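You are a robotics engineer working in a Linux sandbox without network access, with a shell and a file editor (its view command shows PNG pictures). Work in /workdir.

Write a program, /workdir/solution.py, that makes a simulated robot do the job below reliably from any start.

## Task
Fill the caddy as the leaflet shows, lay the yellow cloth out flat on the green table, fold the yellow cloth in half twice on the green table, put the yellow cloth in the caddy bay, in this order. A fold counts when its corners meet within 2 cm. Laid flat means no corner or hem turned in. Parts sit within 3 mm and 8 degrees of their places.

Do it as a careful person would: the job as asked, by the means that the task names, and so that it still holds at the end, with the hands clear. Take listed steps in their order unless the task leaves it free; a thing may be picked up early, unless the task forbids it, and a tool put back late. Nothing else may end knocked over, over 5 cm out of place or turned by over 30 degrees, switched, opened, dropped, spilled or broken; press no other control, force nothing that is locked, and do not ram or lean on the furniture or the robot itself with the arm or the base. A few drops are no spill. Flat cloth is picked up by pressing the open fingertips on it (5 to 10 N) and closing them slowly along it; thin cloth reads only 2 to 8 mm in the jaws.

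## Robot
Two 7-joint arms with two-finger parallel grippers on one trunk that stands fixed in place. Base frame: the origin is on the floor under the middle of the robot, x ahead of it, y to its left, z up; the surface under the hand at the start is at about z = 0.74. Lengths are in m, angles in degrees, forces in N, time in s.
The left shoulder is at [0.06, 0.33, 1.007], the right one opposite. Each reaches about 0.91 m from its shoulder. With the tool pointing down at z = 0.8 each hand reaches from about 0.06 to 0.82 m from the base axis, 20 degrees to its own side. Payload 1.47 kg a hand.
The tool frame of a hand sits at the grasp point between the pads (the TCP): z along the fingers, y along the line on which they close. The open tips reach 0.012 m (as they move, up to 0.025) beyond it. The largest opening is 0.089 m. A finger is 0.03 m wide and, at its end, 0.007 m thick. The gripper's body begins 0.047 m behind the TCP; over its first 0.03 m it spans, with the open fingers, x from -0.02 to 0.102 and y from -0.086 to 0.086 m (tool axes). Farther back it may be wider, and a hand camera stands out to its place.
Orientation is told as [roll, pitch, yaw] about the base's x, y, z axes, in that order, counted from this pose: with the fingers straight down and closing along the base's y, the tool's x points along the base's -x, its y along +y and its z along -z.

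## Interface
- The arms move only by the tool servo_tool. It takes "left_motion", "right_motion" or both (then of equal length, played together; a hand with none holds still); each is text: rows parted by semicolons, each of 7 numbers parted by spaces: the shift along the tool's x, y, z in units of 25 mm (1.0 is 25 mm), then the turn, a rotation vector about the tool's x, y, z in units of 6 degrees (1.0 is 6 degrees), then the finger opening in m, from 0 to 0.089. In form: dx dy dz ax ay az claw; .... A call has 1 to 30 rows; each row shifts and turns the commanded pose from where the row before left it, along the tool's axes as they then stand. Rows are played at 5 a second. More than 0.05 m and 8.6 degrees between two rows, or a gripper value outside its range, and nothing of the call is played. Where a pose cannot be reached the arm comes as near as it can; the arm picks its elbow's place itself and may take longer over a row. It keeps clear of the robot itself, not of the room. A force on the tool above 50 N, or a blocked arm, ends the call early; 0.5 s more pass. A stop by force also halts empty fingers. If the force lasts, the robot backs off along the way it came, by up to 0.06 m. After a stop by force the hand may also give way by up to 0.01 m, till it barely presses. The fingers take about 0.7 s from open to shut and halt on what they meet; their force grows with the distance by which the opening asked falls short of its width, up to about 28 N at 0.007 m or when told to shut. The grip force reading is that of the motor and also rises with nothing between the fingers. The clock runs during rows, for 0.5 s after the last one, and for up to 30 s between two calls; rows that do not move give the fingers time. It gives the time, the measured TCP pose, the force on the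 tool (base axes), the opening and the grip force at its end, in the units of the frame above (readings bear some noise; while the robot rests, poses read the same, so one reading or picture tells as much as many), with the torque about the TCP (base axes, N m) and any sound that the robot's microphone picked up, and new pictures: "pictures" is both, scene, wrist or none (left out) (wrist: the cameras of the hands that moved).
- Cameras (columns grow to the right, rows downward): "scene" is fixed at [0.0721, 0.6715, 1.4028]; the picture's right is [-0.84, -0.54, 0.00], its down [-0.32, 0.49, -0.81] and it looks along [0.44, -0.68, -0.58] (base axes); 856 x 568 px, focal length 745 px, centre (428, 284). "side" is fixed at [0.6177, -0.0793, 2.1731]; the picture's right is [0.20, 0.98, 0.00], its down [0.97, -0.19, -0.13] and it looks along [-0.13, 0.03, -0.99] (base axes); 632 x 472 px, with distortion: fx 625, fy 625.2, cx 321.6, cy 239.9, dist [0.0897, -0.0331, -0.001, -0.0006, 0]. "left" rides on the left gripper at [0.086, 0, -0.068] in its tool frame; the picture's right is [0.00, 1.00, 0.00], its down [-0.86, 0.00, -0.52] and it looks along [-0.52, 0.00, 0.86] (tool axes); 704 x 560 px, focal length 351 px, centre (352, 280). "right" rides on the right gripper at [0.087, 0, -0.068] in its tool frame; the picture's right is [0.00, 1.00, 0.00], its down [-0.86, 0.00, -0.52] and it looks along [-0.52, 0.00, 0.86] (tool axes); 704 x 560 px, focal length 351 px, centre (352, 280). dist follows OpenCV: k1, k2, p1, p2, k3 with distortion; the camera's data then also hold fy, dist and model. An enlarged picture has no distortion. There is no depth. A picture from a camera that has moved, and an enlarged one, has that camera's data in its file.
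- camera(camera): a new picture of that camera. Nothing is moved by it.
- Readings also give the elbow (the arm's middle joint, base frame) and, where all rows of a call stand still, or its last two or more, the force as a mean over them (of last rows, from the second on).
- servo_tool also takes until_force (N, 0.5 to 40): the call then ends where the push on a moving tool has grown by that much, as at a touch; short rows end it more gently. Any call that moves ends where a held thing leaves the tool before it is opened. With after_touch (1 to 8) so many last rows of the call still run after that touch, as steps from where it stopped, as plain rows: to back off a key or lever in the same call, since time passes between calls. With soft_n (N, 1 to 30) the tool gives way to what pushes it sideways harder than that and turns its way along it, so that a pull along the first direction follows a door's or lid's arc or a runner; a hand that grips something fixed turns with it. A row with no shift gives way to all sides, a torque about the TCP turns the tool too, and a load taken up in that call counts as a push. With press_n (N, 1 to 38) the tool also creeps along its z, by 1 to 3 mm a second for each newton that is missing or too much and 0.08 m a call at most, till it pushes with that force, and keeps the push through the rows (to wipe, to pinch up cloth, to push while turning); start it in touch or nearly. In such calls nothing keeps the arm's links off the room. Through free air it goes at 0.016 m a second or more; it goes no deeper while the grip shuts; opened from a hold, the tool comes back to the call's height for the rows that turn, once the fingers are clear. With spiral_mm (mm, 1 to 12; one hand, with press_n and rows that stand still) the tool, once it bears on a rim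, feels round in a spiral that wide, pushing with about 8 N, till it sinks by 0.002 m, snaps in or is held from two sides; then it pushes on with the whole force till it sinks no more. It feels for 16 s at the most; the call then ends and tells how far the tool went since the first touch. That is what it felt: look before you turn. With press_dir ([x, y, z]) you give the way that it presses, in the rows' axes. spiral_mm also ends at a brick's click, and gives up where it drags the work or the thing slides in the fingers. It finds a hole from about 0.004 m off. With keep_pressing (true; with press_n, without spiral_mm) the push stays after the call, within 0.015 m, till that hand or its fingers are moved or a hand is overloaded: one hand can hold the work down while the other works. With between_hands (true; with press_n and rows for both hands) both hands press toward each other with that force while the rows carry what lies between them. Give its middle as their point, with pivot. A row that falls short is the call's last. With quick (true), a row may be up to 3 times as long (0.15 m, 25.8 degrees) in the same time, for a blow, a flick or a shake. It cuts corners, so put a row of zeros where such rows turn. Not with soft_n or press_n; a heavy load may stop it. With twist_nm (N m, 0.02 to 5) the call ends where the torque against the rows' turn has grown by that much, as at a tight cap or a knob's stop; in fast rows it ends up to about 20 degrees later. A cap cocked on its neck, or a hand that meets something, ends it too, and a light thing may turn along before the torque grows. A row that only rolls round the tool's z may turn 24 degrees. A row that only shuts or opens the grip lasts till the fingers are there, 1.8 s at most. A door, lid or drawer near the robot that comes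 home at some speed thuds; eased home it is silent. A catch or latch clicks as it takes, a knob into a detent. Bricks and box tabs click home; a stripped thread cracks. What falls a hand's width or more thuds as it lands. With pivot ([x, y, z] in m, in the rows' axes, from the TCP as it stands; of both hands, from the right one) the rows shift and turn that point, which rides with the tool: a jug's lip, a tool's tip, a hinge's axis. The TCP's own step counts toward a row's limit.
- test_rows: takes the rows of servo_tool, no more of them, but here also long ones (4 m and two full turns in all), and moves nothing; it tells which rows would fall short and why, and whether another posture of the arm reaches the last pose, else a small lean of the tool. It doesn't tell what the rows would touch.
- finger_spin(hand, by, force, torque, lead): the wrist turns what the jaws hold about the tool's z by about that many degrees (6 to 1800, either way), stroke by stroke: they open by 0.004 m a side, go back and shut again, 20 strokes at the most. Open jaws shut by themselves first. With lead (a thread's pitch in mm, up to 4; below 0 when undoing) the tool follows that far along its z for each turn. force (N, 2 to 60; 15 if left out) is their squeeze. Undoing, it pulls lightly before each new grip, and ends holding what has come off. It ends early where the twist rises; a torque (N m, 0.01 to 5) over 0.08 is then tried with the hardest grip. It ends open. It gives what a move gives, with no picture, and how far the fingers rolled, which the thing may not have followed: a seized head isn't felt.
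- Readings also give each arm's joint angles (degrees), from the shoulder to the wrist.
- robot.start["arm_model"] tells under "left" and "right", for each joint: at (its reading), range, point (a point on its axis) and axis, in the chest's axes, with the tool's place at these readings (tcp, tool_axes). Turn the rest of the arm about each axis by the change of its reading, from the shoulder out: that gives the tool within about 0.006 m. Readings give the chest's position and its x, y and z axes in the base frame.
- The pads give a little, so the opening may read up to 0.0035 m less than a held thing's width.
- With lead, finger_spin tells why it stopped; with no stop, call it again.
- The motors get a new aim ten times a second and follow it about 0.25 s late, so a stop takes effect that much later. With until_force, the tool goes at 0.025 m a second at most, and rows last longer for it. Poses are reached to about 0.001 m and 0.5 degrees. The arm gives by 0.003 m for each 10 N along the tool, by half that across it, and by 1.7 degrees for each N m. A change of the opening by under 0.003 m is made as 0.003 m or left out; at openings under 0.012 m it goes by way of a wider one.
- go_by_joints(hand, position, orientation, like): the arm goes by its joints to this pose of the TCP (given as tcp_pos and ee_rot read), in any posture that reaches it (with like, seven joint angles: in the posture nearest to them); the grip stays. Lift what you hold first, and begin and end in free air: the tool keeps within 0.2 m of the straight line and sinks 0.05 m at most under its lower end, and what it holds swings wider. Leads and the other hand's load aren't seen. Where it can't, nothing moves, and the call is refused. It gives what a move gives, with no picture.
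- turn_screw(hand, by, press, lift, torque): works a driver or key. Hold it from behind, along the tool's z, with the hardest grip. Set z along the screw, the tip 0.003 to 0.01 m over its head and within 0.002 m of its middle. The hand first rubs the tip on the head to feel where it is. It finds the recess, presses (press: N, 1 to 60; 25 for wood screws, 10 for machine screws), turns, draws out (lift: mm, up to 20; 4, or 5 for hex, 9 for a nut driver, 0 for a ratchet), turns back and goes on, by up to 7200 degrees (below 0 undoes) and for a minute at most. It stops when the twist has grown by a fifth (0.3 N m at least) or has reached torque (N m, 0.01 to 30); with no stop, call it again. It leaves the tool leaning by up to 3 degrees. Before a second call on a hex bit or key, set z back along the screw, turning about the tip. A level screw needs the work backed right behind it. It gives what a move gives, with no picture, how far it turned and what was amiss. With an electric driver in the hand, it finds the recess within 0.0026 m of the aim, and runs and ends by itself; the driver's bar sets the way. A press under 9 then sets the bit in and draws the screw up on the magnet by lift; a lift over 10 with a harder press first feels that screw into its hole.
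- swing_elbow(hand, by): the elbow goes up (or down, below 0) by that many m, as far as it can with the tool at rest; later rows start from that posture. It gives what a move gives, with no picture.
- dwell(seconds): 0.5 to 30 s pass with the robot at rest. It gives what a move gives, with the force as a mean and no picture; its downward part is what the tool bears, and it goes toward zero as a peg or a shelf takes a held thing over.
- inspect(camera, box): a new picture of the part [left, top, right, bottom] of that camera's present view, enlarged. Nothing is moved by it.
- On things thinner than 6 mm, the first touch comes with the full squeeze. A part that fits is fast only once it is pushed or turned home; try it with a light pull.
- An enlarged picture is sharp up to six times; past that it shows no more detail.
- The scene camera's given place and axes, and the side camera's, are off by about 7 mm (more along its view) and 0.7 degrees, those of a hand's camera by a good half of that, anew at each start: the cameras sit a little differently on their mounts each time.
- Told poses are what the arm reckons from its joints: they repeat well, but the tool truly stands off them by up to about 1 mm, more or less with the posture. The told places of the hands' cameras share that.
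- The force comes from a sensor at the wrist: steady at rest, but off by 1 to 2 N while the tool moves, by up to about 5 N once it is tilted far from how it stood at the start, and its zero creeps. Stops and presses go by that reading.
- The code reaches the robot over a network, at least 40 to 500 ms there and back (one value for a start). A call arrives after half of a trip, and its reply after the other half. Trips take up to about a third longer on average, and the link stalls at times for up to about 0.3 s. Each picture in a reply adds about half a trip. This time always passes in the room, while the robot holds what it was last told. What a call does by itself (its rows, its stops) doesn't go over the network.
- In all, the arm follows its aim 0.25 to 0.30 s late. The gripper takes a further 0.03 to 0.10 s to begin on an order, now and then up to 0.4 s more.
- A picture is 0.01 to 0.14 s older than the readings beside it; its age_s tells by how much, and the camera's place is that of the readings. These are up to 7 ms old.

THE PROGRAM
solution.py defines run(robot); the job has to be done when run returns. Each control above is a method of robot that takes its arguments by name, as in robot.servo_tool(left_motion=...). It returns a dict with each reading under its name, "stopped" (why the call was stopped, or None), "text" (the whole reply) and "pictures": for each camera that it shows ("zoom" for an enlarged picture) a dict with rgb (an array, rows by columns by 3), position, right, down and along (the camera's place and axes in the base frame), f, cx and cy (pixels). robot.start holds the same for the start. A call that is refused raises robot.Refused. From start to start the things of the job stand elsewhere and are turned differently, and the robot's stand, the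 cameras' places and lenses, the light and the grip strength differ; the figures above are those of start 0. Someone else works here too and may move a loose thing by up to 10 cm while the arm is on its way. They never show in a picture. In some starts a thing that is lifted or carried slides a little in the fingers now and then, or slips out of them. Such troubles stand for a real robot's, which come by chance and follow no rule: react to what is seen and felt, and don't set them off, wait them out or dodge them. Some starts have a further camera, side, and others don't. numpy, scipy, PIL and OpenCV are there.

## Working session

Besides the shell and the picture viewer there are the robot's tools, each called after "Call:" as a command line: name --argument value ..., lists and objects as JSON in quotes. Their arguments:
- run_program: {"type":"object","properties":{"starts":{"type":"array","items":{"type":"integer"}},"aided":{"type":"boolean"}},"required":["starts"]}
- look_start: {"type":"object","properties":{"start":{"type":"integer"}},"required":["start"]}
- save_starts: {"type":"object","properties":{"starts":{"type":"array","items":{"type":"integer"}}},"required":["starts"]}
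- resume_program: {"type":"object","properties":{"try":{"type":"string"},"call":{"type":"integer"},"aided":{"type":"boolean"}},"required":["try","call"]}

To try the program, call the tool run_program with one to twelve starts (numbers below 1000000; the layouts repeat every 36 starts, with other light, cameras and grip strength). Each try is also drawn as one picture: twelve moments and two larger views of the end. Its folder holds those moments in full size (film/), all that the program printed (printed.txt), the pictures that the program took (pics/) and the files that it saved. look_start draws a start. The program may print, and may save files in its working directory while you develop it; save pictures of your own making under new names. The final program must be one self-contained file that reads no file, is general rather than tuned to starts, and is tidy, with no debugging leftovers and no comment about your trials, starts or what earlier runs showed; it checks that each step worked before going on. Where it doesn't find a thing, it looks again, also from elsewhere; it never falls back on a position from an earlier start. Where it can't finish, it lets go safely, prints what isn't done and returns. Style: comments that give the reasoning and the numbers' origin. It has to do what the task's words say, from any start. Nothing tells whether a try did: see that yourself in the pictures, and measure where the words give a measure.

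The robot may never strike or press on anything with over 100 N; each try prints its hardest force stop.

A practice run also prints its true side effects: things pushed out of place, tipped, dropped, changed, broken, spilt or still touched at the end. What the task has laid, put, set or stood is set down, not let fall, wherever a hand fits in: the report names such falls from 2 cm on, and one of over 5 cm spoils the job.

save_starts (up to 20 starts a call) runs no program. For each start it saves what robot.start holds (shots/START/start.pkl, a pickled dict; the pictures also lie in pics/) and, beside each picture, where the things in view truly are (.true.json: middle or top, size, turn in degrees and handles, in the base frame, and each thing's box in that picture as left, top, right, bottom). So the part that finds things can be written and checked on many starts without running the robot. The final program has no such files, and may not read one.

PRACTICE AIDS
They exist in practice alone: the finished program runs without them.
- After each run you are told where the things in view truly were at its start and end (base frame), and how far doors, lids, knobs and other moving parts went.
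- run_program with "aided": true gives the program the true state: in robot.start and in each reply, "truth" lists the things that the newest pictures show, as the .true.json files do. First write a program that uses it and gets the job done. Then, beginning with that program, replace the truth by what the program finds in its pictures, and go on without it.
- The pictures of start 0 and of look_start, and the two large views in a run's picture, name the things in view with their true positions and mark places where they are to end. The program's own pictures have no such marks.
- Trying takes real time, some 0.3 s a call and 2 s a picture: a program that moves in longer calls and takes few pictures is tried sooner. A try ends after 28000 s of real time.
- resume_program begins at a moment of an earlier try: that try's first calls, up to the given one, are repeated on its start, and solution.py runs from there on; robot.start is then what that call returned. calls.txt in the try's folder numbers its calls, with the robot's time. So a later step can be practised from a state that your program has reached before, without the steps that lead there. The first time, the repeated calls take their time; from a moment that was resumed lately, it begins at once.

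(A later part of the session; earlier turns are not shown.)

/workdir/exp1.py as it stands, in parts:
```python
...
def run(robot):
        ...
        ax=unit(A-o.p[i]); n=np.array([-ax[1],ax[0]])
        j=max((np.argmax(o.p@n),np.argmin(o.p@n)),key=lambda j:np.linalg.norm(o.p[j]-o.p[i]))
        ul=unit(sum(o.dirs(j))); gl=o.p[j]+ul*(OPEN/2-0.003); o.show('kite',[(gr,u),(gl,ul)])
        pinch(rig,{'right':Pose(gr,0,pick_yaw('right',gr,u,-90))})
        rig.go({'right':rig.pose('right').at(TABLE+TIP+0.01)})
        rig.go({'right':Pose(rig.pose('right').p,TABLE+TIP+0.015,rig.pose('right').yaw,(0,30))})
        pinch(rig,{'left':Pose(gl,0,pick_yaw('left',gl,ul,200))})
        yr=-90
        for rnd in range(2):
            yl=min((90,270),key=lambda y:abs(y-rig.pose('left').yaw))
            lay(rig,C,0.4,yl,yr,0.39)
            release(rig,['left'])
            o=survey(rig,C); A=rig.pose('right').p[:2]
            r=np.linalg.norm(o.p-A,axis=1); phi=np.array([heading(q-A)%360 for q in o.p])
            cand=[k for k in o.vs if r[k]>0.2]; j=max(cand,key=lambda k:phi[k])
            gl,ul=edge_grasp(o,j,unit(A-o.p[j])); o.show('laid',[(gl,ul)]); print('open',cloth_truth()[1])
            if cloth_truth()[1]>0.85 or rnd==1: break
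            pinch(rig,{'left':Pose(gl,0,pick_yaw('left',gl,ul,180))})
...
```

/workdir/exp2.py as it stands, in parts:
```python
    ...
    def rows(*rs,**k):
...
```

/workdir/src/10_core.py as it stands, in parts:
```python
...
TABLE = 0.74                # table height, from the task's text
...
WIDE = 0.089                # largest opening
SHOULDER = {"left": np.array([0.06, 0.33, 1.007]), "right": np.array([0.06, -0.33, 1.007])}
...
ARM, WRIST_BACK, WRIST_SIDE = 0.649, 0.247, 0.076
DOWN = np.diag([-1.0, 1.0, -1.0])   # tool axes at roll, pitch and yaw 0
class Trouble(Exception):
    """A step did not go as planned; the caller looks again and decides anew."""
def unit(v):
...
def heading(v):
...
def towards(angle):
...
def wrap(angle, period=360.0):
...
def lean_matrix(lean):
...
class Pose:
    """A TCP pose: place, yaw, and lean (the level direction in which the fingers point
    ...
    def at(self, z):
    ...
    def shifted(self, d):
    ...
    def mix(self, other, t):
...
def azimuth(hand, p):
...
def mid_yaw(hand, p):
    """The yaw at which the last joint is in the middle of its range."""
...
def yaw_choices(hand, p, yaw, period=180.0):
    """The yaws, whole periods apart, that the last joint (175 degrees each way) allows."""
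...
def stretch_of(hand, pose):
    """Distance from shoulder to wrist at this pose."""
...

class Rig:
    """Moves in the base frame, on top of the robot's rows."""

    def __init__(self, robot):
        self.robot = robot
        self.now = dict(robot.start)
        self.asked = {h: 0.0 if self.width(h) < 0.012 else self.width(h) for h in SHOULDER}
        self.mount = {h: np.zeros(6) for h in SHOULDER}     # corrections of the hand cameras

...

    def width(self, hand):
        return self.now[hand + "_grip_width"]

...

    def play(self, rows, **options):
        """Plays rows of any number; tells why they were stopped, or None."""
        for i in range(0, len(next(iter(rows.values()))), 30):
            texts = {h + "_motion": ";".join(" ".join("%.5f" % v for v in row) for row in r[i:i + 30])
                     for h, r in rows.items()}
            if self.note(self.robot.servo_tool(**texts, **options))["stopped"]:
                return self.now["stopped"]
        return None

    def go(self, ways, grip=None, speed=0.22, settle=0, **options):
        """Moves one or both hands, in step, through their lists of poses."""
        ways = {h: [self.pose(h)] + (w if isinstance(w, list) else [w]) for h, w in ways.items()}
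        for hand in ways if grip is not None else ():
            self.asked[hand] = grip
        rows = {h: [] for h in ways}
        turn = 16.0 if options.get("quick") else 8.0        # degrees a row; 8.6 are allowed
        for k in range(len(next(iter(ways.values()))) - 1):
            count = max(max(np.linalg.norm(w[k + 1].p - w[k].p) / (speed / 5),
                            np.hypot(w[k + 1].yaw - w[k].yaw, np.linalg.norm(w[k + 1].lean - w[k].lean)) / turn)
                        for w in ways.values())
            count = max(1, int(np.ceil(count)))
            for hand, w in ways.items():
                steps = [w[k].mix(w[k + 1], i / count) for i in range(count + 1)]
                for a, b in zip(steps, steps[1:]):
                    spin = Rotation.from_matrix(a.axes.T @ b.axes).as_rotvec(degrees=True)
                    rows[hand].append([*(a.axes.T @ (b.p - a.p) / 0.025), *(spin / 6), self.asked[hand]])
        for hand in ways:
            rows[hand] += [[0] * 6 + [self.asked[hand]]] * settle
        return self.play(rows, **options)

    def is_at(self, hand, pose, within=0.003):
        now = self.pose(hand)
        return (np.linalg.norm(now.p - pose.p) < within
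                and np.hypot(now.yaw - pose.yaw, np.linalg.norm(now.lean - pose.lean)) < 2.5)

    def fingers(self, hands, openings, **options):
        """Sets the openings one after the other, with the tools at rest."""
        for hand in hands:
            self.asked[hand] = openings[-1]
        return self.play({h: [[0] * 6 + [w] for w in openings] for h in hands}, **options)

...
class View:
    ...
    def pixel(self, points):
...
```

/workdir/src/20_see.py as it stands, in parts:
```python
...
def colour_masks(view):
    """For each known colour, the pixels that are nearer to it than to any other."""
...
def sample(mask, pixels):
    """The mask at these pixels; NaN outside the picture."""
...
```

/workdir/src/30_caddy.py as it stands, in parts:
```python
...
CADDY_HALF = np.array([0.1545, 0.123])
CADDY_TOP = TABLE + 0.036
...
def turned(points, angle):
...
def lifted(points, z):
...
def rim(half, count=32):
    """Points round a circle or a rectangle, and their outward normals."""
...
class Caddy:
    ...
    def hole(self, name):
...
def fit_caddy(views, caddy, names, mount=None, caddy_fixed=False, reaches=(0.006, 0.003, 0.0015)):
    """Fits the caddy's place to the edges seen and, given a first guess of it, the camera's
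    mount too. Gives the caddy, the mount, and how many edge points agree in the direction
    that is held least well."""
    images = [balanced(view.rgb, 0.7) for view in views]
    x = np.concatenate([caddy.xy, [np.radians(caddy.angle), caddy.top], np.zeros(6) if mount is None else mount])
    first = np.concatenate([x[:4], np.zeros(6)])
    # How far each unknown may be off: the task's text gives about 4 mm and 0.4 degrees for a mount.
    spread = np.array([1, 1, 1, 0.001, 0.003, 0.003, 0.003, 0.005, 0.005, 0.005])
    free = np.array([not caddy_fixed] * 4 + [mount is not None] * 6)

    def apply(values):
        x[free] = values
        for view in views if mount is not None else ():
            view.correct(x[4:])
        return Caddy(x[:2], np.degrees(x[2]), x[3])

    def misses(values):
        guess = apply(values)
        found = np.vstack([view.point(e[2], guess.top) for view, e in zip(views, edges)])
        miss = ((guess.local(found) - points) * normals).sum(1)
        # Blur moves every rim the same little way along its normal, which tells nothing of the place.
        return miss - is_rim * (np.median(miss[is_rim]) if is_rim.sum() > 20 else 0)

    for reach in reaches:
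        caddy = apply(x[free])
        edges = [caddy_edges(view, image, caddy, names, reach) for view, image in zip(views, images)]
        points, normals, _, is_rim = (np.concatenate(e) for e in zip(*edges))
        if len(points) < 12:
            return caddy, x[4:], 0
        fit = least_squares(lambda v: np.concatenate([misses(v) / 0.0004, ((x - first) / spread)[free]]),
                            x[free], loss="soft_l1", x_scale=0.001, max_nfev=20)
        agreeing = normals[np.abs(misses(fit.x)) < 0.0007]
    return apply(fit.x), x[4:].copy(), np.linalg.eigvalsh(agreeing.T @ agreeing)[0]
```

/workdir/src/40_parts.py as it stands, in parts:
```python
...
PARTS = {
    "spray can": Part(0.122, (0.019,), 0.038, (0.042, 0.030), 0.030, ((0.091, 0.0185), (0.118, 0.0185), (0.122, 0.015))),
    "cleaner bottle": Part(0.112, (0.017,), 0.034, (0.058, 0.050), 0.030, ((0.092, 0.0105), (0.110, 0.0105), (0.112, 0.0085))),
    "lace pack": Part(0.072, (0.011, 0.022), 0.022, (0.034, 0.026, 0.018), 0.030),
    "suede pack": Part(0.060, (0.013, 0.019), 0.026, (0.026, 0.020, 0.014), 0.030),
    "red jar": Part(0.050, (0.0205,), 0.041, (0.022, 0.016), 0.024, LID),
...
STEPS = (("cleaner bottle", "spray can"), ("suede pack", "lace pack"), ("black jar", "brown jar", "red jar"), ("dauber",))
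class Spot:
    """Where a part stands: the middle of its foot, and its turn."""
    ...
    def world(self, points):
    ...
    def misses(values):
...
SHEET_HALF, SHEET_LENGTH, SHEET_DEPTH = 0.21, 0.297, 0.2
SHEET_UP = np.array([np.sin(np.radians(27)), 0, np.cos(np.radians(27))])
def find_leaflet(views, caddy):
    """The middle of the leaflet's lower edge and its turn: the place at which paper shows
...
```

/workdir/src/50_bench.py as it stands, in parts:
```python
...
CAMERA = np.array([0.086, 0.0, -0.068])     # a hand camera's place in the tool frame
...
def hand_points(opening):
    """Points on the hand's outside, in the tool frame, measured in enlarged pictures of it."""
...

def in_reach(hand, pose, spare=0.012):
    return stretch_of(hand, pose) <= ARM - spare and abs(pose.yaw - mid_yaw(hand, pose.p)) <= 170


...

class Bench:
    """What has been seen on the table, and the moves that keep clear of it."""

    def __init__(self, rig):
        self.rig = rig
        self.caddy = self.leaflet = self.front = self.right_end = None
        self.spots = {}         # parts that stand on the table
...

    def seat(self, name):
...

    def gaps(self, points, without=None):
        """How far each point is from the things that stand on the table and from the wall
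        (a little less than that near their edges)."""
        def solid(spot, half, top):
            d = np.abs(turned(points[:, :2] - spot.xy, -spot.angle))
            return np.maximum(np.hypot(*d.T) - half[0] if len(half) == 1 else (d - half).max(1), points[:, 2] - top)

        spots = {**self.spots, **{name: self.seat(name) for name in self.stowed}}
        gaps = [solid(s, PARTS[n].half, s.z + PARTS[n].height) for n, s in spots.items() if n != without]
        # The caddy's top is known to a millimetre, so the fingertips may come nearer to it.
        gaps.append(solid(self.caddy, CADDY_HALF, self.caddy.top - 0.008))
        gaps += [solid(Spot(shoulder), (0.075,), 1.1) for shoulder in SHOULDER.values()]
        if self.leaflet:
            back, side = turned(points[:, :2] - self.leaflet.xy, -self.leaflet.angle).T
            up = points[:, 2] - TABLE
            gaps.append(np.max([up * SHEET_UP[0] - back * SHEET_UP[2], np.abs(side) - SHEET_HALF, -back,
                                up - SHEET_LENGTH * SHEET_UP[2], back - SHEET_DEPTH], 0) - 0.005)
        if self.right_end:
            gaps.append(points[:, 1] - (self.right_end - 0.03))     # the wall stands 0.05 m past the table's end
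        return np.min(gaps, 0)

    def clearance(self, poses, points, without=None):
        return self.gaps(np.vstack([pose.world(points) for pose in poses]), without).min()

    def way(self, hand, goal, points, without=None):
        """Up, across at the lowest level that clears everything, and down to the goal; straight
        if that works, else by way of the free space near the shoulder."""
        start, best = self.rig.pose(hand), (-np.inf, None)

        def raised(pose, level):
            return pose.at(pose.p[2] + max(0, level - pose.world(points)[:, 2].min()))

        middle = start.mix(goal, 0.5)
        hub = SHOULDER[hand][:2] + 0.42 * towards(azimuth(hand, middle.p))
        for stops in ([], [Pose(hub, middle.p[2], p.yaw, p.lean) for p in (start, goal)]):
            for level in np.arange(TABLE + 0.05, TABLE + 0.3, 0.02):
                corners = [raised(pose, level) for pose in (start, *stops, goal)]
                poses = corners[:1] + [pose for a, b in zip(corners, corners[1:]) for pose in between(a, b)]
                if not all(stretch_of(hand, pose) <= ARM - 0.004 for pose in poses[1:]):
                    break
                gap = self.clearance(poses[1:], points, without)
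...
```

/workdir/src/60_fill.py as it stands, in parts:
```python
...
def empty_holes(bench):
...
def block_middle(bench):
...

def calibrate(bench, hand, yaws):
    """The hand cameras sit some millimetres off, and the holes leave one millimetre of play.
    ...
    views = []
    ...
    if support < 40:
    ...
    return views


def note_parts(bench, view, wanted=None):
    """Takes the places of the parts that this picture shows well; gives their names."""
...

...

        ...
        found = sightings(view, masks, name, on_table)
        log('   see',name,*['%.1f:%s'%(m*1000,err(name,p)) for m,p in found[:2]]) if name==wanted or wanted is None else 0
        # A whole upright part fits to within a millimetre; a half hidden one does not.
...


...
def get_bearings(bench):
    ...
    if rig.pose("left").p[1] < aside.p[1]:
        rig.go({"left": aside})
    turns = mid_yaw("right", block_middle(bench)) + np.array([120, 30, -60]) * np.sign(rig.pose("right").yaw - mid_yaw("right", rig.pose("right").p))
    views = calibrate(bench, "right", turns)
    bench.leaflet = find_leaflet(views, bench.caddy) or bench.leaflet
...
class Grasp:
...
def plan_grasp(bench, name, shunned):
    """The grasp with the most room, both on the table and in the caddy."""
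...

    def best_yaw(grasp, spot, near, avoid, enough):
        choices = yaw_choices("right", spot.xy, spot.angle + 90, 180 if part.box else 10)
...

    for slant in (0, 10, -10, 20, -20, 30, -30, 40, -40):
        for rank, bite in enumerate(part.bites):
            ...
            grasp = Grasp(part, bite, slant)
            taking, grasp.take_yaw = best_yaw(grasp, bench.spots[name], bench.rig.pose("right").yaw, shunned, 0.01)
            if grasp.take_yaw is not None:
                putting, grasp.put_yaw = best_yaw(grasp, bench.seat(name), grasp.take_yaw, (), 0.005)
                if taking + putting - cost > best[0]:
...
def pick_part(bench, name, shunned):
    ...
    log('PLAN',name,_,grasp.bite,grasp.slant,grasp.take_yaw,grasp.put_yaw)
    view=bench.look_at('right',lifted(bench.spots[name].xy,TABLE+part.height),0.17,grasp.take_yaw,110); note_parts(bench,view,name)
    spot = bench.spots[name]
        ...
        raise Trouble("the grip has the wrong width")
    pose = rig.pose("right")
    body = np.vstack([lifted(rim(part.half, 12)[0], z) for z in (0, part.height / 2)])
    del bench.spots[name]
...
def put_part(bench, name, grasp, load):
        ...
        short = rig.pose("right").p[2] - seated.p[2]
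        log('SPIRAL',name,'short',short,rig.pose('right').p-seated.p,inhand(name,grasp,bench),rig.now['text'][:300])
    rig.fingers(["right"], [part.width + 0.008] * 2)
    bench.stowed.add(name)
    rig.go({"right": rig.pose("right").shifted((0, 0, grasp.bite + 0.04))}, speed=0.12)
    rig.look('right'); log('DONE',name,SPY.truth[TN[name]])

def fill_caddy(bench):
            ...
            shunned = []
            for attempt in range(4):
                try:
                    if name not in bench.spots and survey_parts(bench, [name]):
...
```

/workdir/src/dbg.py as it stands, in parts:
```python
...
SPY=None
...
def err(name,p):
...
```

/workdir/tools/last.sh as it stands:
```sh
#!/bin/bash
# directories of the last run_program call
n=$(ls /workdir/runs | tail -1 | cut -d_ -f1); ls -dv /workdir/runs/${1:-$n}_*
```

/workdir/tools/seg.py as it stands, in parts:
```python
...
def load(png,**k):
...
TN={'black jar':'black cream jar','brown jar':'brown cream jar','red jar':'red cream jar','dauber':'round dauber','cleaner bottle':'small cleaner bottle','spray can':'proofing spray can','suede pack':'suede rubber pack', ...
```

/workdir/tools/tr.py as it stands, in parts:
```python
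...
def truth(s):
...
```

```bash
cd /workdir && cat $(tools/last.sh)/log.txt | sed 's/F\[[^]]*\].*j7/j7/; s/servo_//; s/position.*like//' | paste - - | cut -c1-210
```

```text
  #1 2.6 go_by_ hand=left =[20, -10, 0, 100, 0, 80, -100] l n1 p[0.3505, 0.4492, 1.0507] r[0.0, 0.0, 89.8] j7=-92 e[-0.07  0.41  1.26]	  #2 5.4 go_by_ hand=right =[30, 30, 0, 70, 0, 80, -60] r n1 p[0.6004, -0.0
[27.8, 34.0, 5.3, 72.8, -3.2, 73.4, -57.0] ght_joint angles: [27.8, 34.0, 5.3, 72.8, -3.2, 73.4, -57.0]	right_elbow: [0.241, -0.2289, 1.221]
chest position: [0.0001, -0.0, 1.0072]	chest axes: [[1.0, 0.0, 0.0], [0.0, 1.0, 0.0], [0.0, 0.0, 1.0]]
  #3 7.1 dwell seconds=1	  #4 8.5   r n1 p[0.6002, -0.0003, 0.9497] r[0.0, -0.1, -90.1] j7=-57 e[ 0.24 -0.23  1.22]
[0, 0, 0, 0, 0, 0] 1 [27.9, 33.9, 5.2, 72.9, -3.1, 73.3, -56.8]	  #5 9.5   r n1 p[0.6004, 0.0, 0.9407] r[0.1, -0.1, -90.1] j7=-57 e[ 0.24 -0.23  1.22]
[0, 0, 10, 0, 0, 0] 1 [27.8, 34.1, 5.2, 74.1, -3.2, 71.8, -56.8]	  #6 10.4   r n1 p[0.6001, -0.0002, 0.9397] r[0.0, -0.1, -90.1] j7=-57 e[ 0.24 -0.23  1.22]
[0, 0, 0, 0, 0, 0] 1 [27.8, 34.1, 5.2, 74.2, -3.2, 71.8, -56.8]	  #7 11.4   r n1 p[0.5998, -0.0002, 0.9505] r[0.1, -0.1, -90.1] j7=-57 e[ 0.24 -0.23  1.22]
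[0, 0, -10, 0, 0, 0] 1 [27.8, 33.8, 5.3, 73.0, -3.2, 73.3, -56.8]	  #8 14.2   r n10 p[0.6003, -0.0, 0.8998] r[0.0, -0.1, -90.1] j7=-56 e[ 0.25 -0.23  1.22]
[0, 0, 5, 0, 0, 0] 10 [27.6, 35.6, 5.4, 78.4, -3.6, 66.2, -56.5]	  #9 15.1   r n1 p[0.6003, 0.0001, 0.9003] r[0.0, -0.1, -90.1] j7=-56 e[ 0.25 -0.23  1.22]
[0.5, 0, 0, 0, 0, 0] 1 [27.6, 35.6, 5.4, 78.5, -3.5, 66.2, -56.5]	  #10 16.1   r n1 p[0.5997, 0.0009, 0.9001] r[0.0, -0.1, -90.1] j7=-56 e[ 0.25 -0.23  1.22]
[0.5, 0, 0, 0, 0, 0] 1 [27.7, 35.6, 5.4, 78.5, -3.6, 66.2, -56.4]	  #11 17.1   r n1 p[0.5997, 0.0008, 0.9001] r[0.0, -0.1, -90.1] j7=-56 e[ 0.25 -0.23  1.22]
[0.5, 0, 0, 0, 0, 0] 1 [27.6, 35.6, 5.4, 78.5, -3.6, 66.2, -56.4]	  #12 18.1   r n1 p[0.6, 0.0024, 0.9001] r[0.0, -0.1, -90.1] j7=-56 e[ 0.25 -0.23  1.21]
[0.5, 0, 0, 0, 0, 0] 1 [27.8, 35.8, 5.5, 78.1, -3.6, 66.3, -56.3]	  #13 19.0   r n1 p[0.5999, 0.0023, 0.9001] r[0.0, -0.1, -90.1] j7=-56 e[ 0.25 -0.23  1.21]
[0, 0.5, 0, 0, 0, 0] 1 [27.7, 35.8, 5.5, 78.1, -3.6, 66.3, -56.3]	  #14 20.0   r n1 p[0.6016, 0.002, 0.9004] r[0.0, -0.1, -90.1] j7=-56 e[ 0.25 -0.23  1.21]
[0, 0.5, 0, 0, 0, 0] 1 [27.7, 36.0, 5.4, 77.7, -3.6, 66.5, -56.4]	  #15 21.0   r n1 p[0.6014, 0.002, 0.9003] r[0.0, -0.1, -90.1] j7=-56 e[ 0.25 -0.23  1.21]
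[0, 0.5, 0, 0, 0, 0] 1 [27.7, 36.0, 5.4, 77.7, -3.6, 66.4, -56.4]	  #16 21.9   r n1 p[0.6014, 0.002, 0.9003] r[0.0, -0.1, -90.1] j7=-56 e[ 0.25 -0.23  1.21]
[0, 0.5, 0, 0, 0, 0] 1 [27.7, 36.0, 5.4, 77.7, -3.6, 66.4, -56.4]	  #17 22.9   r n1 p[0.6014, 0.002, 0.9003] r[0.0, -0.1, -90.1] j7=-56 e[ 0.25 -0.23  1.21]
[0, 0, 0, 0.2, 0, 0] 1 [27.7, 36.0, 5.4, 77.7, -3.6, 66.4, -56.4]	  #18 23.9   r n1 p[0.6015, 0.0016, 0.9001] r[-0.7, 0.0, -90.1] j7=-57 e[ 0.25 -0.23  1.21]
[0, 0, 0, 0.2, 0, 0] 1 [27.4, 36.5, 5.6, 76.8, -3.2, 67.3, -56.7]	  #19 24.8   r n1 p[0.6023, 0.0023, 0.9] r[-0.4, 0.0, -90.0] j7=-57 e[ 0.25 -0.22  1.21]
[0, 0, 0, 0.2, 0, 0] 1 [27.5, 36.5, 5.5, 76.9, -3.4, 67.1, -56.7]	  #20 25.8   r n1 p[0.6023, 0.0023, 0.9001] r[-0.4, 0.0, -90.0] j7=-57 e[ 0.25 -0.23  1.21]
[0, 0, 0, 0.2, 0, 0] 1 [27.5, 36.5, 5.5, 76.9, -3.4, 67.1, -56.7]	  #21 28.6   r n10 p[0.6029, 0.0024, 0.9494] r[-0.7, -0.2, -90.0] j7=-57 e[ 0.25 -0.23  1.22]
[0, 0, -5, 0, 0, 0] 10 [27.5, 35.6, 5.9, 70.1, -3.3, 75.2, -56.8]	  #22 31.4  until_force=4 r n10 p[0.6022, 0.0015, 0.8995] r[-0.8, -0.3, -90.1] j7=-56 e[ 0.25 -0.23  1.21]
[0, 0, 5, 0, 0, 0] 10 [27.2, 36.9, 6.0, 76.3, -3.7, 67.8, -56.5]	  #23 32.7   r n2 p[0.6025, 0.0018, 0.9803] r[-0.7, -0.2, -90.0] j7=-57 e[ 0.25 -0.23  1.22]
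[0, 0, -40, 0, 0, 0] 2 [27.3, 35.4, 6.5, 65.5, -3.6, 80.0, -56.7]	  #24 33.8   r n2 p[0.6026, 0.0017, 0.9798] r[-0.7, -0.2, -90.0] j7=-57 e[ 0.25 -0.23  1.22]
[0, 0, 0, 0, 0, 0] 2 [27.3, 35.5, 6.4, 65.5, -3.6, 80.0, -56.7]	  #25 37.9 go_by_ hand=right =[0, 0, 0, 120, 0, 80, 80] r n1 p[0.3996, -0.3503, 0.9498] r[-0.2, 20.1, 99.8] j7=101 e[-0.02 -0.35  1.29]
[11.1, -25.4, -2.4, 146.0, -24.3, 61.2, 101.3]	  #26 38.9   r n1 p[0.3998, -0.3502, 0.9498] r[-0.1, 20.1, 99.9] j7=101 e[-0.02 -0.35  1.29]
[0, 0, 0, 0, 0, 0] 1 [11.1, -25.3, -2.4, 145.9, -24.3, 61.2, 101.2]	  #27 40.3 go_by_ hand=right =[0, 0, 0, 120, 0, 80, 80] r n1 p[0.4203, -0.3303, 0.9502] r[0.2, 0.0, 99.8] j7=80 e[ 0.01 -0.33  1.3 ]
[-0.6, -20.0, 0.5, 139.8, 0.2, 60.4, 80.0]	  #28 41.5 go_by_ hand=right =[-30, 0, 30, 120, 0, 80, 80] r n1 p[0.4199, -0.33, 0.9501] r[0.1, 0.0, 99.8] j7=77 e[ 0.01 -0.31  1.3 ]
[-11.4, -20.4, 10.5, 139.9, 4.2, 60.4, 76.6]	  #29 42.6 swing_ hand=right by=0.1 r n1 p[0.4199, -0.3301, 0.9501] r[0.1, 0.0, 99.8] j7=77 e[ 0.01 -0.31  1.3 ]
[-11.3, -20.4, 10.4, 139.9, 4.1, 60.4, 76.7]	
```

```bash
cd /workdir && python3 - <<'EOF'
s=open('src/10_core.py').read()
a=s.index('class Rig:'); b=s.index('    def play(self')
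s=s[:a]+'''class Arm:
    """The arm's kinematics, from the model that the robot gives at the start."""

    def __init__(self, hand, start):
        model, chest = start["arm_model"][hand], np.array(start["chest position"])
        self.hand, self.at, self.range = hand, np.array(model["at"]), np.array(model["range"])
        self.axis, self.point = [unit(a) for a in model["axis"]], np.array(model["point"]) + chest
        self.tcp, self.tool = np.array(model["tcp"]) + chest, np.array(model["tool_axes"]).T

    def forward(self, joints):
        """The TCP, the tool's axes, and a point on each joint's axis and its direction."""
        turn, shift, points, axes = np.eye(3), np.zeros(3), [], []
        for axis, point, angle in zip(self.axis, self.point, np.radians(joints - self.at)):
            points.append(turn @ point + shift)
            axes.append(turn @ axis)
            turn = turn @ cv2.Rodrigues(axis * angle)[0]
            shift = points[-1] - turn @ point
        return turn @ self.tcp + shift, turn @ self.tool, np.array(points), np.array(axes)

    def solve(self, pose):
        """The joint angles for a pose with the elbow straight up (third joint at 0), which
        keeps it from the wall and the wrist from its ends; None if there are none."""
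        if stretch_of(self.hand, pose) > ARM:
            return None
        sign = 1 if self.hand == "left" else -1
        joints = np.array([azimuth(self.hand, pose.p), 10, 0, 95, 0, 70, sign * (pose.yaw - mid_yaw(self.hand, pose.p))])
        free = np.arange(7) != 2
        for _ in range(25):
            tcp, tool, points, axes = self.forward(joints)
            miss = np.concatenate([pose.p - tcp, 0.3 * cv2.Rodrigues(pose.axes @ tool.T)[0].ravel()])
            if np.linalg.norm(miss) < 0.0005:
                # The elbow is straight at 23 degrees; near that the tool can't be steered.
                inside = np.all(joints > self.range[:, 0] + 5) and np.all(joints < self.range[:, 1] - 5) and joints[3] > 40
                return joints if inside and abs(joints[4]) < 100 else None
            slopes = np.vstack([np.cross(axes, tcp - points).T, 0.3 * axes.T])[:, free]
            step = np.degrees(np.linalg.solve(slopes.T @ slopes + 1e-5 * np.eye(6), slopes.T @ miss))
            joints[free] += step * min(1, 25 / np.abs(step).max())
        return None


class Rig:
    """Moves in the base frame, on top of the robot's rows."""

    def __init__(self, robot):
        self.robot = robot
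        self.now = dict(robot.start)
        self.arms = {h: Arm(h, robot.start) for h in SHOULDER}
        self.asked = {h: 0.0 if self.width(h) < 0.012 else self.width(h) for h in SHOULDER}
        self.aim = {h: None for h in SHOULDER}              # the commanded poses, where known
        self.mount = {h: np.zeros(6) for h in SHOULDER}     # corrections of the hand cameras

    def note(self, reply):
        self.now.update(reply)
        return reply

    def width(self, hand):
        return self.now[hand + "_grip_width"]

    def force(self, hand):
        return np.array(self.now[hand + "_contact_force"], float)

    def joints(self, hand):
        return np.array(self.now[hand + "_joint angles"], float)

    def pose(self, hand):
        p, joints = self.now[hand + "_tcp_pos"], self.joints(hand)
        axes = Rotation.from_euler("xyz", self.now[hand + "_ee_rot"], degrees=True).as_matrix() @ DOWN
        lean = unit(axes[:2, 2]) * np.degrees(np.arccos(np.clip(-axes[2, 2], -1, 1)))
        yaw = heading(lean_matrix(lean).T @ axes @ DOWN[:, 0])
        near = mid_yaw(hand, p) + (joints[6] if hand == "left" else -joints[6])
        return Pose(p, p[2], near + wrap(yaw - near), lean)

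    def commanded(self, hand):
        """Rows count from the commanded pose. The arm rests up to 1 mm and 0.5 degrees off
        it, so the reading stands in for it only where it is not known."""
        aim = self.aim[hand]
        return aim if aim is not None and self.is_at(hand, aim, 0.002, 1.0) else self.pose(hand)

    def is_at(self, hand, pose, within=0.003, degrees=2.5):
        now = self.pose(hand)
        return (np.linalg.norm(now.p - pose.p) < within
                and np.hypot(now.yaw - pose.yaw, np.linalg.norm(now.lean - pose.lean)) < degrees)

    def swing(self, hand, pose, joints):
        """Goes to a pose by the joints, each turning evenly to these angles."""
        angles = Rotation.from_matrix(pose.axes @ DOWN).as_euler("xyz", degrees=True)
        try:
            self.note(self.robot.go_by_joints(hand=hand, position=pose.p.tolist(), orientation=angles.tolist(),
                                              like=joints.tolist()))
        except self.robot.Refused as refusal:
            raise Trouble("the move was refused: %s" % refusal)
        self.aim[hand] = pose
        return self.now["stopped"]

'''+s[b:]
s=s.replace('''        """Plays rows of any number; tells why they were stopped, or None."""
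''','''        """Plays rows of any number; tells why they were stopped, or None."""
        if "press_n" in options:
            self.aim.update({hand: None for hand in rows})
''').replace('''                return self.now["stopped"]
        return None''','''                self.aim.update({hand: None for hand in rows})
                return self.now["stopped"]
        return None''').replace("ways = {h: [self.pose(h)] +","ways = {h: [self.commanded(h)] +").replace('''        for hand in ways:
            rows[hand] +=''','''        for hand in ways:
            self.aim[hand] = ways[hand][-1]
            rows[hand] +=''')
a=s.index('''    def is_at(self, hand, pose, within=0.003):'''); b=s.index('    def fingers(self')
s=s[:a]+s[b:]
open('src/10_core.py','w').write(s)

s=open('src/50_bench.py').read()
a=s.index('def in_reach'); b=s.index('class Bench')
s=s[:a]+s[b:]
a=s.index('    def gaps(self')
s=s[:a]+'''    def gaps(self, points, without=None):
        """How far each point is from the things that stand on the table and from the wall
        (a little less than that near their edges)."""
        def solid(spot, half, top):
            d = np.abs(turned(points[:, :2] - spot.xy, -spot.angle))
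            return np.maximum(np.hypot(*d.T) - half[0] if len(half) == 1 else (d - half).max(1), points[:, 2] - top)

        spots = {**self.spots, **{name: self.seat(name) for name in self.stowed}}
        gaps = [solid(s, PARTS[n].half, s.z + PARTS[n].height) for n, s in spots.items() if n != without]
        # The caddy's top is known to a millimetre, so the fingertips may come nearer to it.
        gaps.append(solid(self.caddy, CADDY_HALF, self.caddy.top - 0.008))
        if self.leaflet:
            back, side = turned(points[:, :2] - self.leaflet.xy, -self.leaflet.angle).T
            up = points[:, 2] - TABLE
            gaps.append(np.max([up * SHEET_UP[0] - back * SHEET_UP[2], np.abs(side) - SHEET_HALF, -back,
                                up - SHEET_LENGTH * SHEET_UP[2], back - SHEET_DEPTH], 0) - 0.005)
        if self.right_end:
            gaps.append(points[:, 1] - (self.right_end - 0.04))     # the wall stands 0.05 m past the table's end
        return np.min(gaps, 0)

    def clearance(self, points, without=None):
        """The least gap of a hand's points, the arms' own feet (0.075 m in radius) included."""
        feet = min(np.hypot(*(points[:, :2] - shoulder[:2]).T).min() for shoulder in SHOULDER.values()) - 0.075
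        return min(self.gaps(points, without).min(), feet)

    def arm_clearance(self, hand, joints):
        """The housings stand up to 0.09 m round the elbow and forearm and 0.06 m round the wrist."""
        elbow, wrist = self.rig.arms[hand].forward(joints)[2][3:5]
        return (self.gaps(np.array([elbow, (elbow + wrist) / 2, wrist])) - (0.09, 0.08, 0.06)).min()

    def posture(self, hand, pose):
        """Joint angles for this pose at which the arm's links are free, or None."""
        joints = self.rig.arms[hand].solve(pose)
        return joints if joints is not None and self.arm_clearance(hand, joints) > 0.005 else None

    def way(self, hand, goal, points, without=None):
        """Poses with their joint angles: up, across at the lowest level that clears everything
        (if need be by way of the free space near the shoulder), to above the goal."""
        arm, start, best = self.rig.arms[hand], self.rig.commanded(hand), (0.004, None)

        def raised(pose, level):
            """The pose with its lowest point up at the level, or as near to it as the arm reaches."""
            for lift in np.arange(max(0, level - pose.world(points)[:, 2].min()), -0.01, -0.01):
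                higher = pose.at(pose.p[2] + max(lift, 0))
                joints = self.posture(hand, higher)
                if joints is not None:
                    return higher, joints
            return pose, self.rig.joints(hand) if pose is start else None

        def room(a, b):
            along = a + np.linspace(0, 1, 3 + int(np.abs(b - a).max() / 4))[1:, None] * (b - a)
            swept = np.vstack([tcp + points @ tool.T for tcp, tool, _, _ in map(arm.forward, along)])
            return min(self.clearance(swept, without), swept[:, 2].min() - TABLE, self.arm_clearance(hand, (a + b) / 2) + 0.01)

        middle = start.mix(goal, 0.5)
        hub = SHOULDER[hand][:2] + 0.42 * towards(azimuth(hand, middle.p))
        for stops in ([], [Pose(hub, TABLE, middle.yaw)], [Pose(hub, TABLE, p.yaw, p.lean) for p in (start, goal)]):
            for level in np.arange(TABLE + 0.05, TABLE + 0.3, 0.02):
                corners = [raised(pose, level) for pose in (start, *stops, goal)]
                if all(joints is not None for _, joints in corners):
                    gap = min(room(a[1], b[1]) for a, b in zip(corners, corners[1:]))
                    if gap >= 0.015:
                        return corners
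                    best = max(best, (gap, corners), key=lambda b: b[0])
        return best[1]

    def travel(self, hand, goal, opening=None, load=None, without=None):
        """Takes the hand, with the points of its load, to the goal."""
        rig = self.rig
        points = hand_points(rig.width(hand) if opening is None else max(opening, rig.width(hand)))
        corners = self.way(hand, goal, points if load is None else np.vstack([points, load]), without)
        if corners is None:
            raise Trouble("there is no free way")
        if corners[0][0].p[2] > rig.commanded(hand).p[2] + 0.002:
            rig.check(rig.go({hand: corners[0][0]}))
        for pose, joints in corners[1:]:
            rig.check(rig.swing(hand, pose, joints))
        if corners[-1][0].p[2] > goal.p[2] + 0.001 or (opening is not None and opening != rig.asked[hand]):
            rig.check(rig.go({hand: goal}, grip=opening, settle=1))
        if not rig.is_at(hand, goal, 0.006):
            raise Trouble("the hand fell short")

    def viewpoint(self, hand, target, distance, yaw, pixel):
        """The least leaning pose, near this yaw, that shows the target at about this pixel
        (the fingers hide the rows past 330), or None."""
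        cos, sin = towards(31.2)        # the camera looks in by this angle; its focal length is 351 px
        aside, down = (pixel[0] - 352) / 351, (pixel[1] - 280) / 351
        spot = CAMERA + distance * unit([-sin - down * cos, aside, cos - down * sin])
        for turn in (0, 25, -25, 50, -50, 90, -90):
            for angle in range(0, 51, 5):
                pose = Pose((0, 0), 0, yaw + turn, angle * towards(azimuth(hand, target)))
                pose = pose.shifted(target - pose.world(spot))
                if (stretch_of(hand, pose) < ARM - 0.02 and self.clearance(pose.world(hand_points(WIDE))) > 0.02
                        and self.posture(hand, pose) is not None):
                    return pose
        return None

    def look_at(self, hand, target, distance, yaw, pixel=(352, 170)):
        pose = self.viewpoint(hand, np.asarray(target, float), distance, yaw, pixel)
        if pose is None:
            raise Trouble("there is no place to look from")
        self.travel(hand, pose, WIDE)
        return self.rig.look(hand)
'''
open('src/50_bench.py','w').write(s)
s=open('src/10_core.py').read()
s=s.replace('''    def width(self, hand):''','''    @staticmethod
    def check(stopped):
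        if stopped:
            raise Trouble(stopped)

    def width(self, hand):''')
open('src/10_core.py','w').write(s)

s=open('src/30_caddy.py').read()
s=s.replace("spread = np.array([1, 1, 1, 0.001, 0.003, 0.003, 0.003, 0.005, 0.005, 0.005])","spread = np.array([1, 1, 1, 0.0005, 0.004, 0.004, 0.010, 0.007, 0.007, 0.007])")
s=s.replace("    first = np.concatenate([x[:4], np.zeros(6)])","    first = np.concatenate([x[:3], [CADDY_TOP], np.zeros(6)])")
s=s.replace("the task's text gives about 4 mm and 0.4 degrees for a mount.","by the task's text, a mount by about 4 mm (more along\n    # its view) and 0.4 degrees.")
s=s.replace('''    for reach in reaches:
        caddy = apply''','''    def residuals(values):
        # Stray points count for little. All points of a view share the error of the arm's told
        # pose, so together they weigh as much as about six measurements of 0.4 mm.
        miss = misses(values) / 0.0004
        return np.concatenate([miss / (1 + miss ** 2) ** 0.25 * np.sqrt(6 * len(views) / len(miss)), ((x - first) / spread)[free]])

    for reach in reaches:
        caddy = apply''').replace('''least_squares(lambda v: np.concatenate([misses(v) / 0.0004, ((x - first) / spread)[free]]),
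                            x[free], loss="soft_l1", x_scale''','least_squares(residuals, x[free], x_scale')
open('src/30_caddy.py','w').write(s)

s=open('src/60_fill.py').read()
a=s.index('def calibrate'); b=s.index('def note_parts')
s=s[:a]+'''def calibrate(bench, hand):
    """The hand cameras sit some millimetres off, and the holes leave one millimetre of play.
    Views of the caddy from two places far apart and from other sides and heights tell the
    camera's error and the caddy's place apart."""
    middle, views = mid_yaw(hand, block_middle(bench)), []
    side = np.sign(bench.rig.pose(hand).yaw - mid_yaw(hand, bench.rig.pose(hand).p)) or 1
    for turn, distance, column in ((130, 0.32, 200), (130, 0.32, 500), (40, 0.2, 352), (-50, 0.26, 352)):
        views.append(bench.look_at(hand, block_middle(bench), distance, middle + side * turn, (column, 180)))
    fixed = hand == "left"
    if not fixed:
        score, caddy = max(map(find_caddy, views), key=lambda match: match[0])
        bench.caddy = caddy if score > 0.72 else bench.caddy
    caddy, mount, support = fit_caddy(views, bench.caddy, empty_holes(bench), bench.rig.mount[hand], fixed,
                                      (0.009, 0.006, 0.003, 0.0015))
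    log('CAL',hand,caddy.xy,caddy.angle,caddy.top,mount,support)
    if support < 40:
        raise Trouble("the caddy's edges were not seen well")
    bench.caddy, bench.rig.mount[hand] = caddy, mount
    return views


'''+s[b:]
s=s.replace('''        rig.go({"left": aside})
    turns = mid_yaw("right", block_middle(bench)) + np.array([120, 30, -60]) * np.sign(rig.pose("right").yaw - mid_yaw("right", rig.pose("right").p))
    views = calibrate(bench, "right", turns)''','''        bench.travel("left", aside)
    views = calibrate(bench, "right")''')
a=s.index('    def best_yaw'); b=s.index('    for slant in')
s=s[:a]+'''    def best_yaw(grasp, spot, near, avoid, enough, lift):
        scored, points = [], hand_points(grasp.opening)
        for yaw in yaw_choices("right", spot.xy, spot.angle + 90, 180 if part.box else 10):
            pose = grasp.pose(spot, yaw)
            if stretch_of("right", pose.shifted((0, 0, lift))) < ARM - 0.01 and all(abs(yaw - y) > 25 for y in avoid):
                gap = min(bench.clearance(pose.world(points), name), enough)
                limit = max(0, abs(yaw - mid_yaw("right", spot.xy)) - 150)
                # In metres of room: 100 degrees of turning cost 1 mm, as do 5 near the joint's end.
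                scored.append((gap - 1e-5 * abs(yaw - near) - 2e-4 * limit - 0.01 * (gap < 0.002), yaw, pose))
        for score, yaw, pose in sorted(scored, key=lambda s: -s[0]):
            low, high = (bench.posture("right", p) for p in (pose, pose.shifted((0, 0, lift))))
            # The wrist must not pass through its straight position on the way down.
            if low is not None and high is not None and low[5] * high[5] > 60:
                return score, yaw
        return -np.inf, None

'''+s[b:]
s=s.replace(".yaw, shunned, 0.01)",".yaw, shunned, 0.01, 0.09)").replace("(), 0.005)","(), 0.005, 0.06)").replace("grasp.take_yaw,110)","grasp.take_yaw,(352,110))")
s=s.replace('''    pose = rig.pose("right")
    body''','''    pose = rig.commanded("right")
    body''').replace('''    rig.go({"right": rig.pose("right").shifted((0, 0, grasp.bite + 0.04))}, speed=0.12)''','''    rig.go({"right": rig.commanded("right").shifted((0, 0, grasp.bite + 0.03))}, speed=0.12)''')
s=s.replace("""log('   see',name,*['%.1f:%s'%(m*1000,err(name,p)) for m,p in found[:2]]) if name==wanted or wanted is None else 0""","""log('   see',name,*['%.1f:%s'%(m*1000,err(name,p)) for m,p in found[:1]]) if name==wanted else 0""")
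s=s.replace(""",rig.now['text'][:300])""",""",[l for l in rig.now['text'].split('\\n') if 'spiral' in l or 'felt' in l or 'touch' in l])""")
s=s.replace("""log('DONE',name,SPY.truth[TN[name]])""","""log('DONE',name,err(name,bench.seat(name)),SPY.truth[TN[name]]['foot_top_z'],SPY.truth[TN[name]]['tilt'])""")
s=s.replace("range(4):\n                try","range(2):\n                try")
open('src/60_fill.py','w').write(s)
s=open('src/40_parts.py').read()
s=s.replace("0.030, ((0.091","0.026, ((0.091").replace("0.030, ((0.092","0.026, ((0.092").replace("0.018), 0.030)","0.018), 0.026)").replace("0.014), 0.030)","0.014), 0.026)")
open('src/40_parts.py','w').write(s)
EOF
cat > tools/fake.py <<'EOF'
# kinematic stand-in for planning checks
exec(open('/workdir/tools/seg.py').read())
def log(*a): pass
class R:
    class Refused(Exception): pass
    def __init__(s,st): s.start=st
class FakeRig(Rig):
    def __init__(s,st):
        Rig.__init__(s,R(st)); s.P={h:Rig.pose(s,h) for h in SHOULDER}; s.n=0; s.W={h:WIDE for h in SHOULDER}
    def pose(s,h): return s.P[h]
    def width(s,h): return s.W[h]
    def commanded(s,h): return s.P[h]
    def swing(s,h,p,j): s.P[h]=p; s.now[h+'_joint angles']=j; s.n+=1
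    def go(s,ways,grip=None,**k):
        for h,w in ways.items():
            s.P[h]=w[-1] if isinstance(w,list) else w
            if grip is not None: s.W[h]=s.asked[h]=grip
    def look(s,h): return None
def bench_of(s):
    T=truth(s); C=np.array(T['wooden caddy']['centre'][:2]); b=Bench(FakeRig(start(s))); b.caddy=Caddy(C,0); b.front=C[0]-0.208; b.right_end=C[1]-0.508
    b.leaflet=find_leaflet([load(f'/workdir/shots/{s}/pics/000_{c}.png') for c in('right','scene')],b.caddy)
    for n in PARTS: t=T[TN[n]]; b.spots[n]=Spot(t['centre'],t['yaw']-90)
    return b
EOF
cat > /tmp/c.py <<'EOF'
exec(open('/workdir/tools/fake.py').read())
for s in range(36):
    b=bench_of(s); rig=b.rig
    o=[];t0=time.time()
    try:
        middle=mid_yaw('right', block_middle(b)); side=np.sign(rig.pose('right').yaw - mid_yaw('right', rig.pose('right').p))
        for turn, distance, column in ((130, 0.32, 200), (130, 0.32, 500), (40, 0.2, 352), (-50, 0.26, 352)): b.look_at('right', block_middle(b), distance, middle + side * turn, (column, 180))
    except Trouble as t: o.append('CAL '+str(t))
    for n in sum(STEPS,()):
        sc,g=plan_grasp(b,n,[]); sp=b.spots[n]
        if g is None: o.append(n+' NONE'); continue
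        p1,p2=g.pose(sp,g.take_yaw),g.pose(b.seat(n),g.put_yaw)
        c1=b.clearance(p1.world(hand_points(g.opening)),n); c2=b.clearance(p2.world(hand_points(g.opening)),n)
        if c1<0.006 or c2<0.004 or abs(g.slant)>10 or g.bite!=PARTS[n].bites[0]: o.append('%s(%d,%d c%.0f/%.0f)'%(n[:3],g.slant,g.bite*1000,c1*1000,c2*1000))
        try:
            rig.n=0
            b.travel('right',p1.shifted((0,0,g.bite+0.04)),WIDE); rig.go({'right':p1},grip=g.part.width); del b.spots[n]
            body = np.vstack([lifted(rim(g.part.half, 12)[0], z) for z in (0, g.part.height / 2)])
            b.travel('right',p2.shifted((0,0,g.part.depth+0.02)),load=(sp.world(body)-p1.p)@p1.axes); rig.go({'right':p2.shifted((0,0,g.bite+0.03))})
            if rig.n>2: o.append('%s:n%d'%(n[:3],rig.n))
        except Trouble as t: o.append(n+' '+str(t))
        b.spots.pop(n,None); b.stowed.add(n)
    print(s,'%.1fs'%(time.time()-t0),*o)
EOF
python3 /tmp/c.py
```

```text
Traceback (most recent call last):
  File "/tmp/c.py", line 3, in <module>
    b=bench_of(s); rig=b.rig
  File "<string>", line 20, in bench_of
  File "<string>", line 9, in __init__
  File "<string>", line 149, in __init__
  File "<string>", line 11, in width
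AttributeError: 'FakeRig' object has no attribute 'W'
```

```bash
cd /workdir && sed -i 's/Rig.__init__(s,R(st)); s.P/s.W={h:WIDE for h in SHOULDER}; Rig.__init__(s,R(st)); s.P/' tools/fake.py && python3 /tmp/c.py
```

```text
0 0.4s
1 1.3s bro(40,22 c51/5)
2 0.4s
3 0.6s cle(20,58 c22/37)
4 0.4s
5 0.5s
6 0.4s
7 0.5s
8 0.7s
9 0.5s
10 0.6s
11 0.5s
12 0.5s bla(20,22 c10/14)
13 0.4s
14 0.5s
15 0.5s
16 0.5s
17 0.4s
18 0.6s red(20,22 c11/5)
19 0.5s
20 0.4s
21 0.7s dauber there is no free way
22 0.5s spr(20,42 c54/6)
23 0.6s cle(20,58 c61/37) bla(30,22 c13/14)
24 0.5s cle(20,58 c28/37)
25 0.4s
26 0.5s
27 0.5s
28 0.5s
29 0.6s bla:n3
30 0.5s
31 3.2s CAL there is no free way cle(-30,58 c10/37) cleaner bottle there is no free way spr(-20,42 c61/19) spray can there is no free way sue(-30,26 c7/17) suede pack there is no free way lac(40,34 c5/21) lace pack there is no free way black jar there is no free way brown jar there is no free way red jar there is no free way dauber there is no free way
32 0.8s cle(30,58 c30/37) spr(20,42 c53/6) sue(-40,26 c14/17) lac(-20,34 c30/21) bla(20,22 c31/10) bla:n3
33 0.6s dau(20,30 c11/9)
34 0.6s cle(20,58 c27/37)
35 0.5s
```

```bash
cd /workdir && cat > /tmp/d.py <<'EOF'
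exec(open('/workdir/tools/fake.py').read())
b=bench_of(31); rig=b.rig; p=rig.pose('right'); print(p.p,p.yaw,rig.joints('right'),rig.arms['right'].solve(p),b.arm_clearance('right',rig.joints('right')),b.clearance(p.world(hand_points(WIDE))),b.right_end)
b=bench_of(1); rig=b.rig
for n in PARTS:
    p=Pose(b.spots[n].xy,0.8,-150); j=rig.arms['right'].solve(p); print(n,b.spots[n].xy,j,j is not None and b.arm_clearance('right',j))
b=bench_of(21); print(b.spots['dauber'].xy,b.caddy.xy,b.leaflet.xy)
for n in sum(STEPS,())[:-1]: del b.spots[n]; b.stowed.add(n)
sc,g=plan_grasp(b,'dauber',[]); print(sc,g.__dict__)
EOF
python3 /tmp/d.py
```

```text
[ 0.2613 -0.5435  1.0403] -359.80000000000007 [-43.2 -36.7  -2.5 137.1  -1.6  79.6 134.8] [-46.5947 -36.7128   0.     137.1904  -0.0766  79.591  133.2061] 0.05812960054207478 -0.027051461071523453 -0.5680000000000001
spray can [ 0.48  -0.108] [ 27.857   16.0963   0.     127.1     -0.0013  36.7959  -2.1314] 0.09948565518881144
cleaner bottle [ 0.417 -0.19 ] [ 21.4101   1.9471   0.     146.5362  -0.0001  31.5094  -8.579 ] 0.06074745668622719
lace pack [ 0.336 -0.128] [ 36.1962  -4.9972   0.     154.799    0.0007  30.1908   6.2064] 0.053769517646206105
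suede pack [ 0.312 -0.285] [ 10.1225 -23.098    0.     171.3009   0.0031  31.7901 -19.87  ] 0.026256810359357646
red jar [ 0.678 -0.154] [ 15.8954  44.1916   0.      80.9767  -0.0023  54.8237 -14.0944] 0.08534881444735137
brown jar [ 0.263 -0.174] [ 37.5375 -23.0893   0.     171.2948   0.0031  31.7875   7.5451] -0.002627678850770948
black jar [ 0.573 -0.269] [  6.7793  22.388    0.     117.3624  -0.0016  40.2419 -23.2091] 0.056865670455349654
dauber [ 0.604 -0.112] [21.836  33.5895  0.     99.1294 -0.002  47.2734 -8.1529] 0.11451867348814262
[ 0.753 -0.36 ] [ 0.48 -0.16] [ 0.6925 -0.0583]
0.014601 {'part': <__main__.Part object at 0x7f452cffde10>, 'bite': 0.03, 'slant': 0, 'take_yaw': np.float64(-40.0), 'put_yaw': np.float64(-40.0), 'opening': 0.034}
```

```bash
cd /workdir && cat > /tmp/d.py <<'EOF'
exec(open('/workdir/tools/fake.py').read())
X,Y=np.meshgrid(np.arange(0.44,0.56,0.004),np.arange(-0.68,-0.5,0.004),indexing='ij'); S=np.zeros_like(X)
for s in range(36):
  C=np.array(truth(s)['wooden caddy']['centre'][:2])
  for f in glob.glob(f'shots/{s}/pics/000_s*.png'):
    v=load(f); M=colour_masks(v); red=M['red jar']|M['brown jar']
    for z in np.arange(0.8,1.3,0.05):
        P=lambda dx,dy:v.pixel(np.stack([X+C[0]+dx,Y+C[1]+dy,X*0+z],-1))
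        S+=np.nan_to_num(sample(red,P(-0.015,0))*sample(M['table'],P(0,0.015)))
i=np.unravel_index(S.argmax(),S.shape); print(X[i],Y[i],S.max()); w=S>0.85*S.max(); print(X[w].min(),X[w].max(),Y[w].min(),Y[w].max())
b=bench_of(21); rig=b.rig
for n in sum(STEPS,())[:-1]: del b.spots[n]; b.stowed.add(n)
sc,g=plan_grasp(b,'dauber',[]); sp=b.spots['dauber']; p1,p2=g.pose(sp,g.take_yaw),g.pose(b.seat('dauber'),g.put_yaw)
rig.P['right']=Pose(b.caddy.hole('red jar'),0.87,-40); rig.W['right']=0.049
q=p1.shifted((0,0,g.bite+0.04)); print(b.clearance(q.world(hand_points(WIDE))),b.way('right',q,hand_points(WIDE)))
EOF
python3 /tmp/d.py
```

```text
0.504 -0.6 85.0
0.48800000000000004 0.524 -0.628 -0.572
-0.0033102471095984532 None
```

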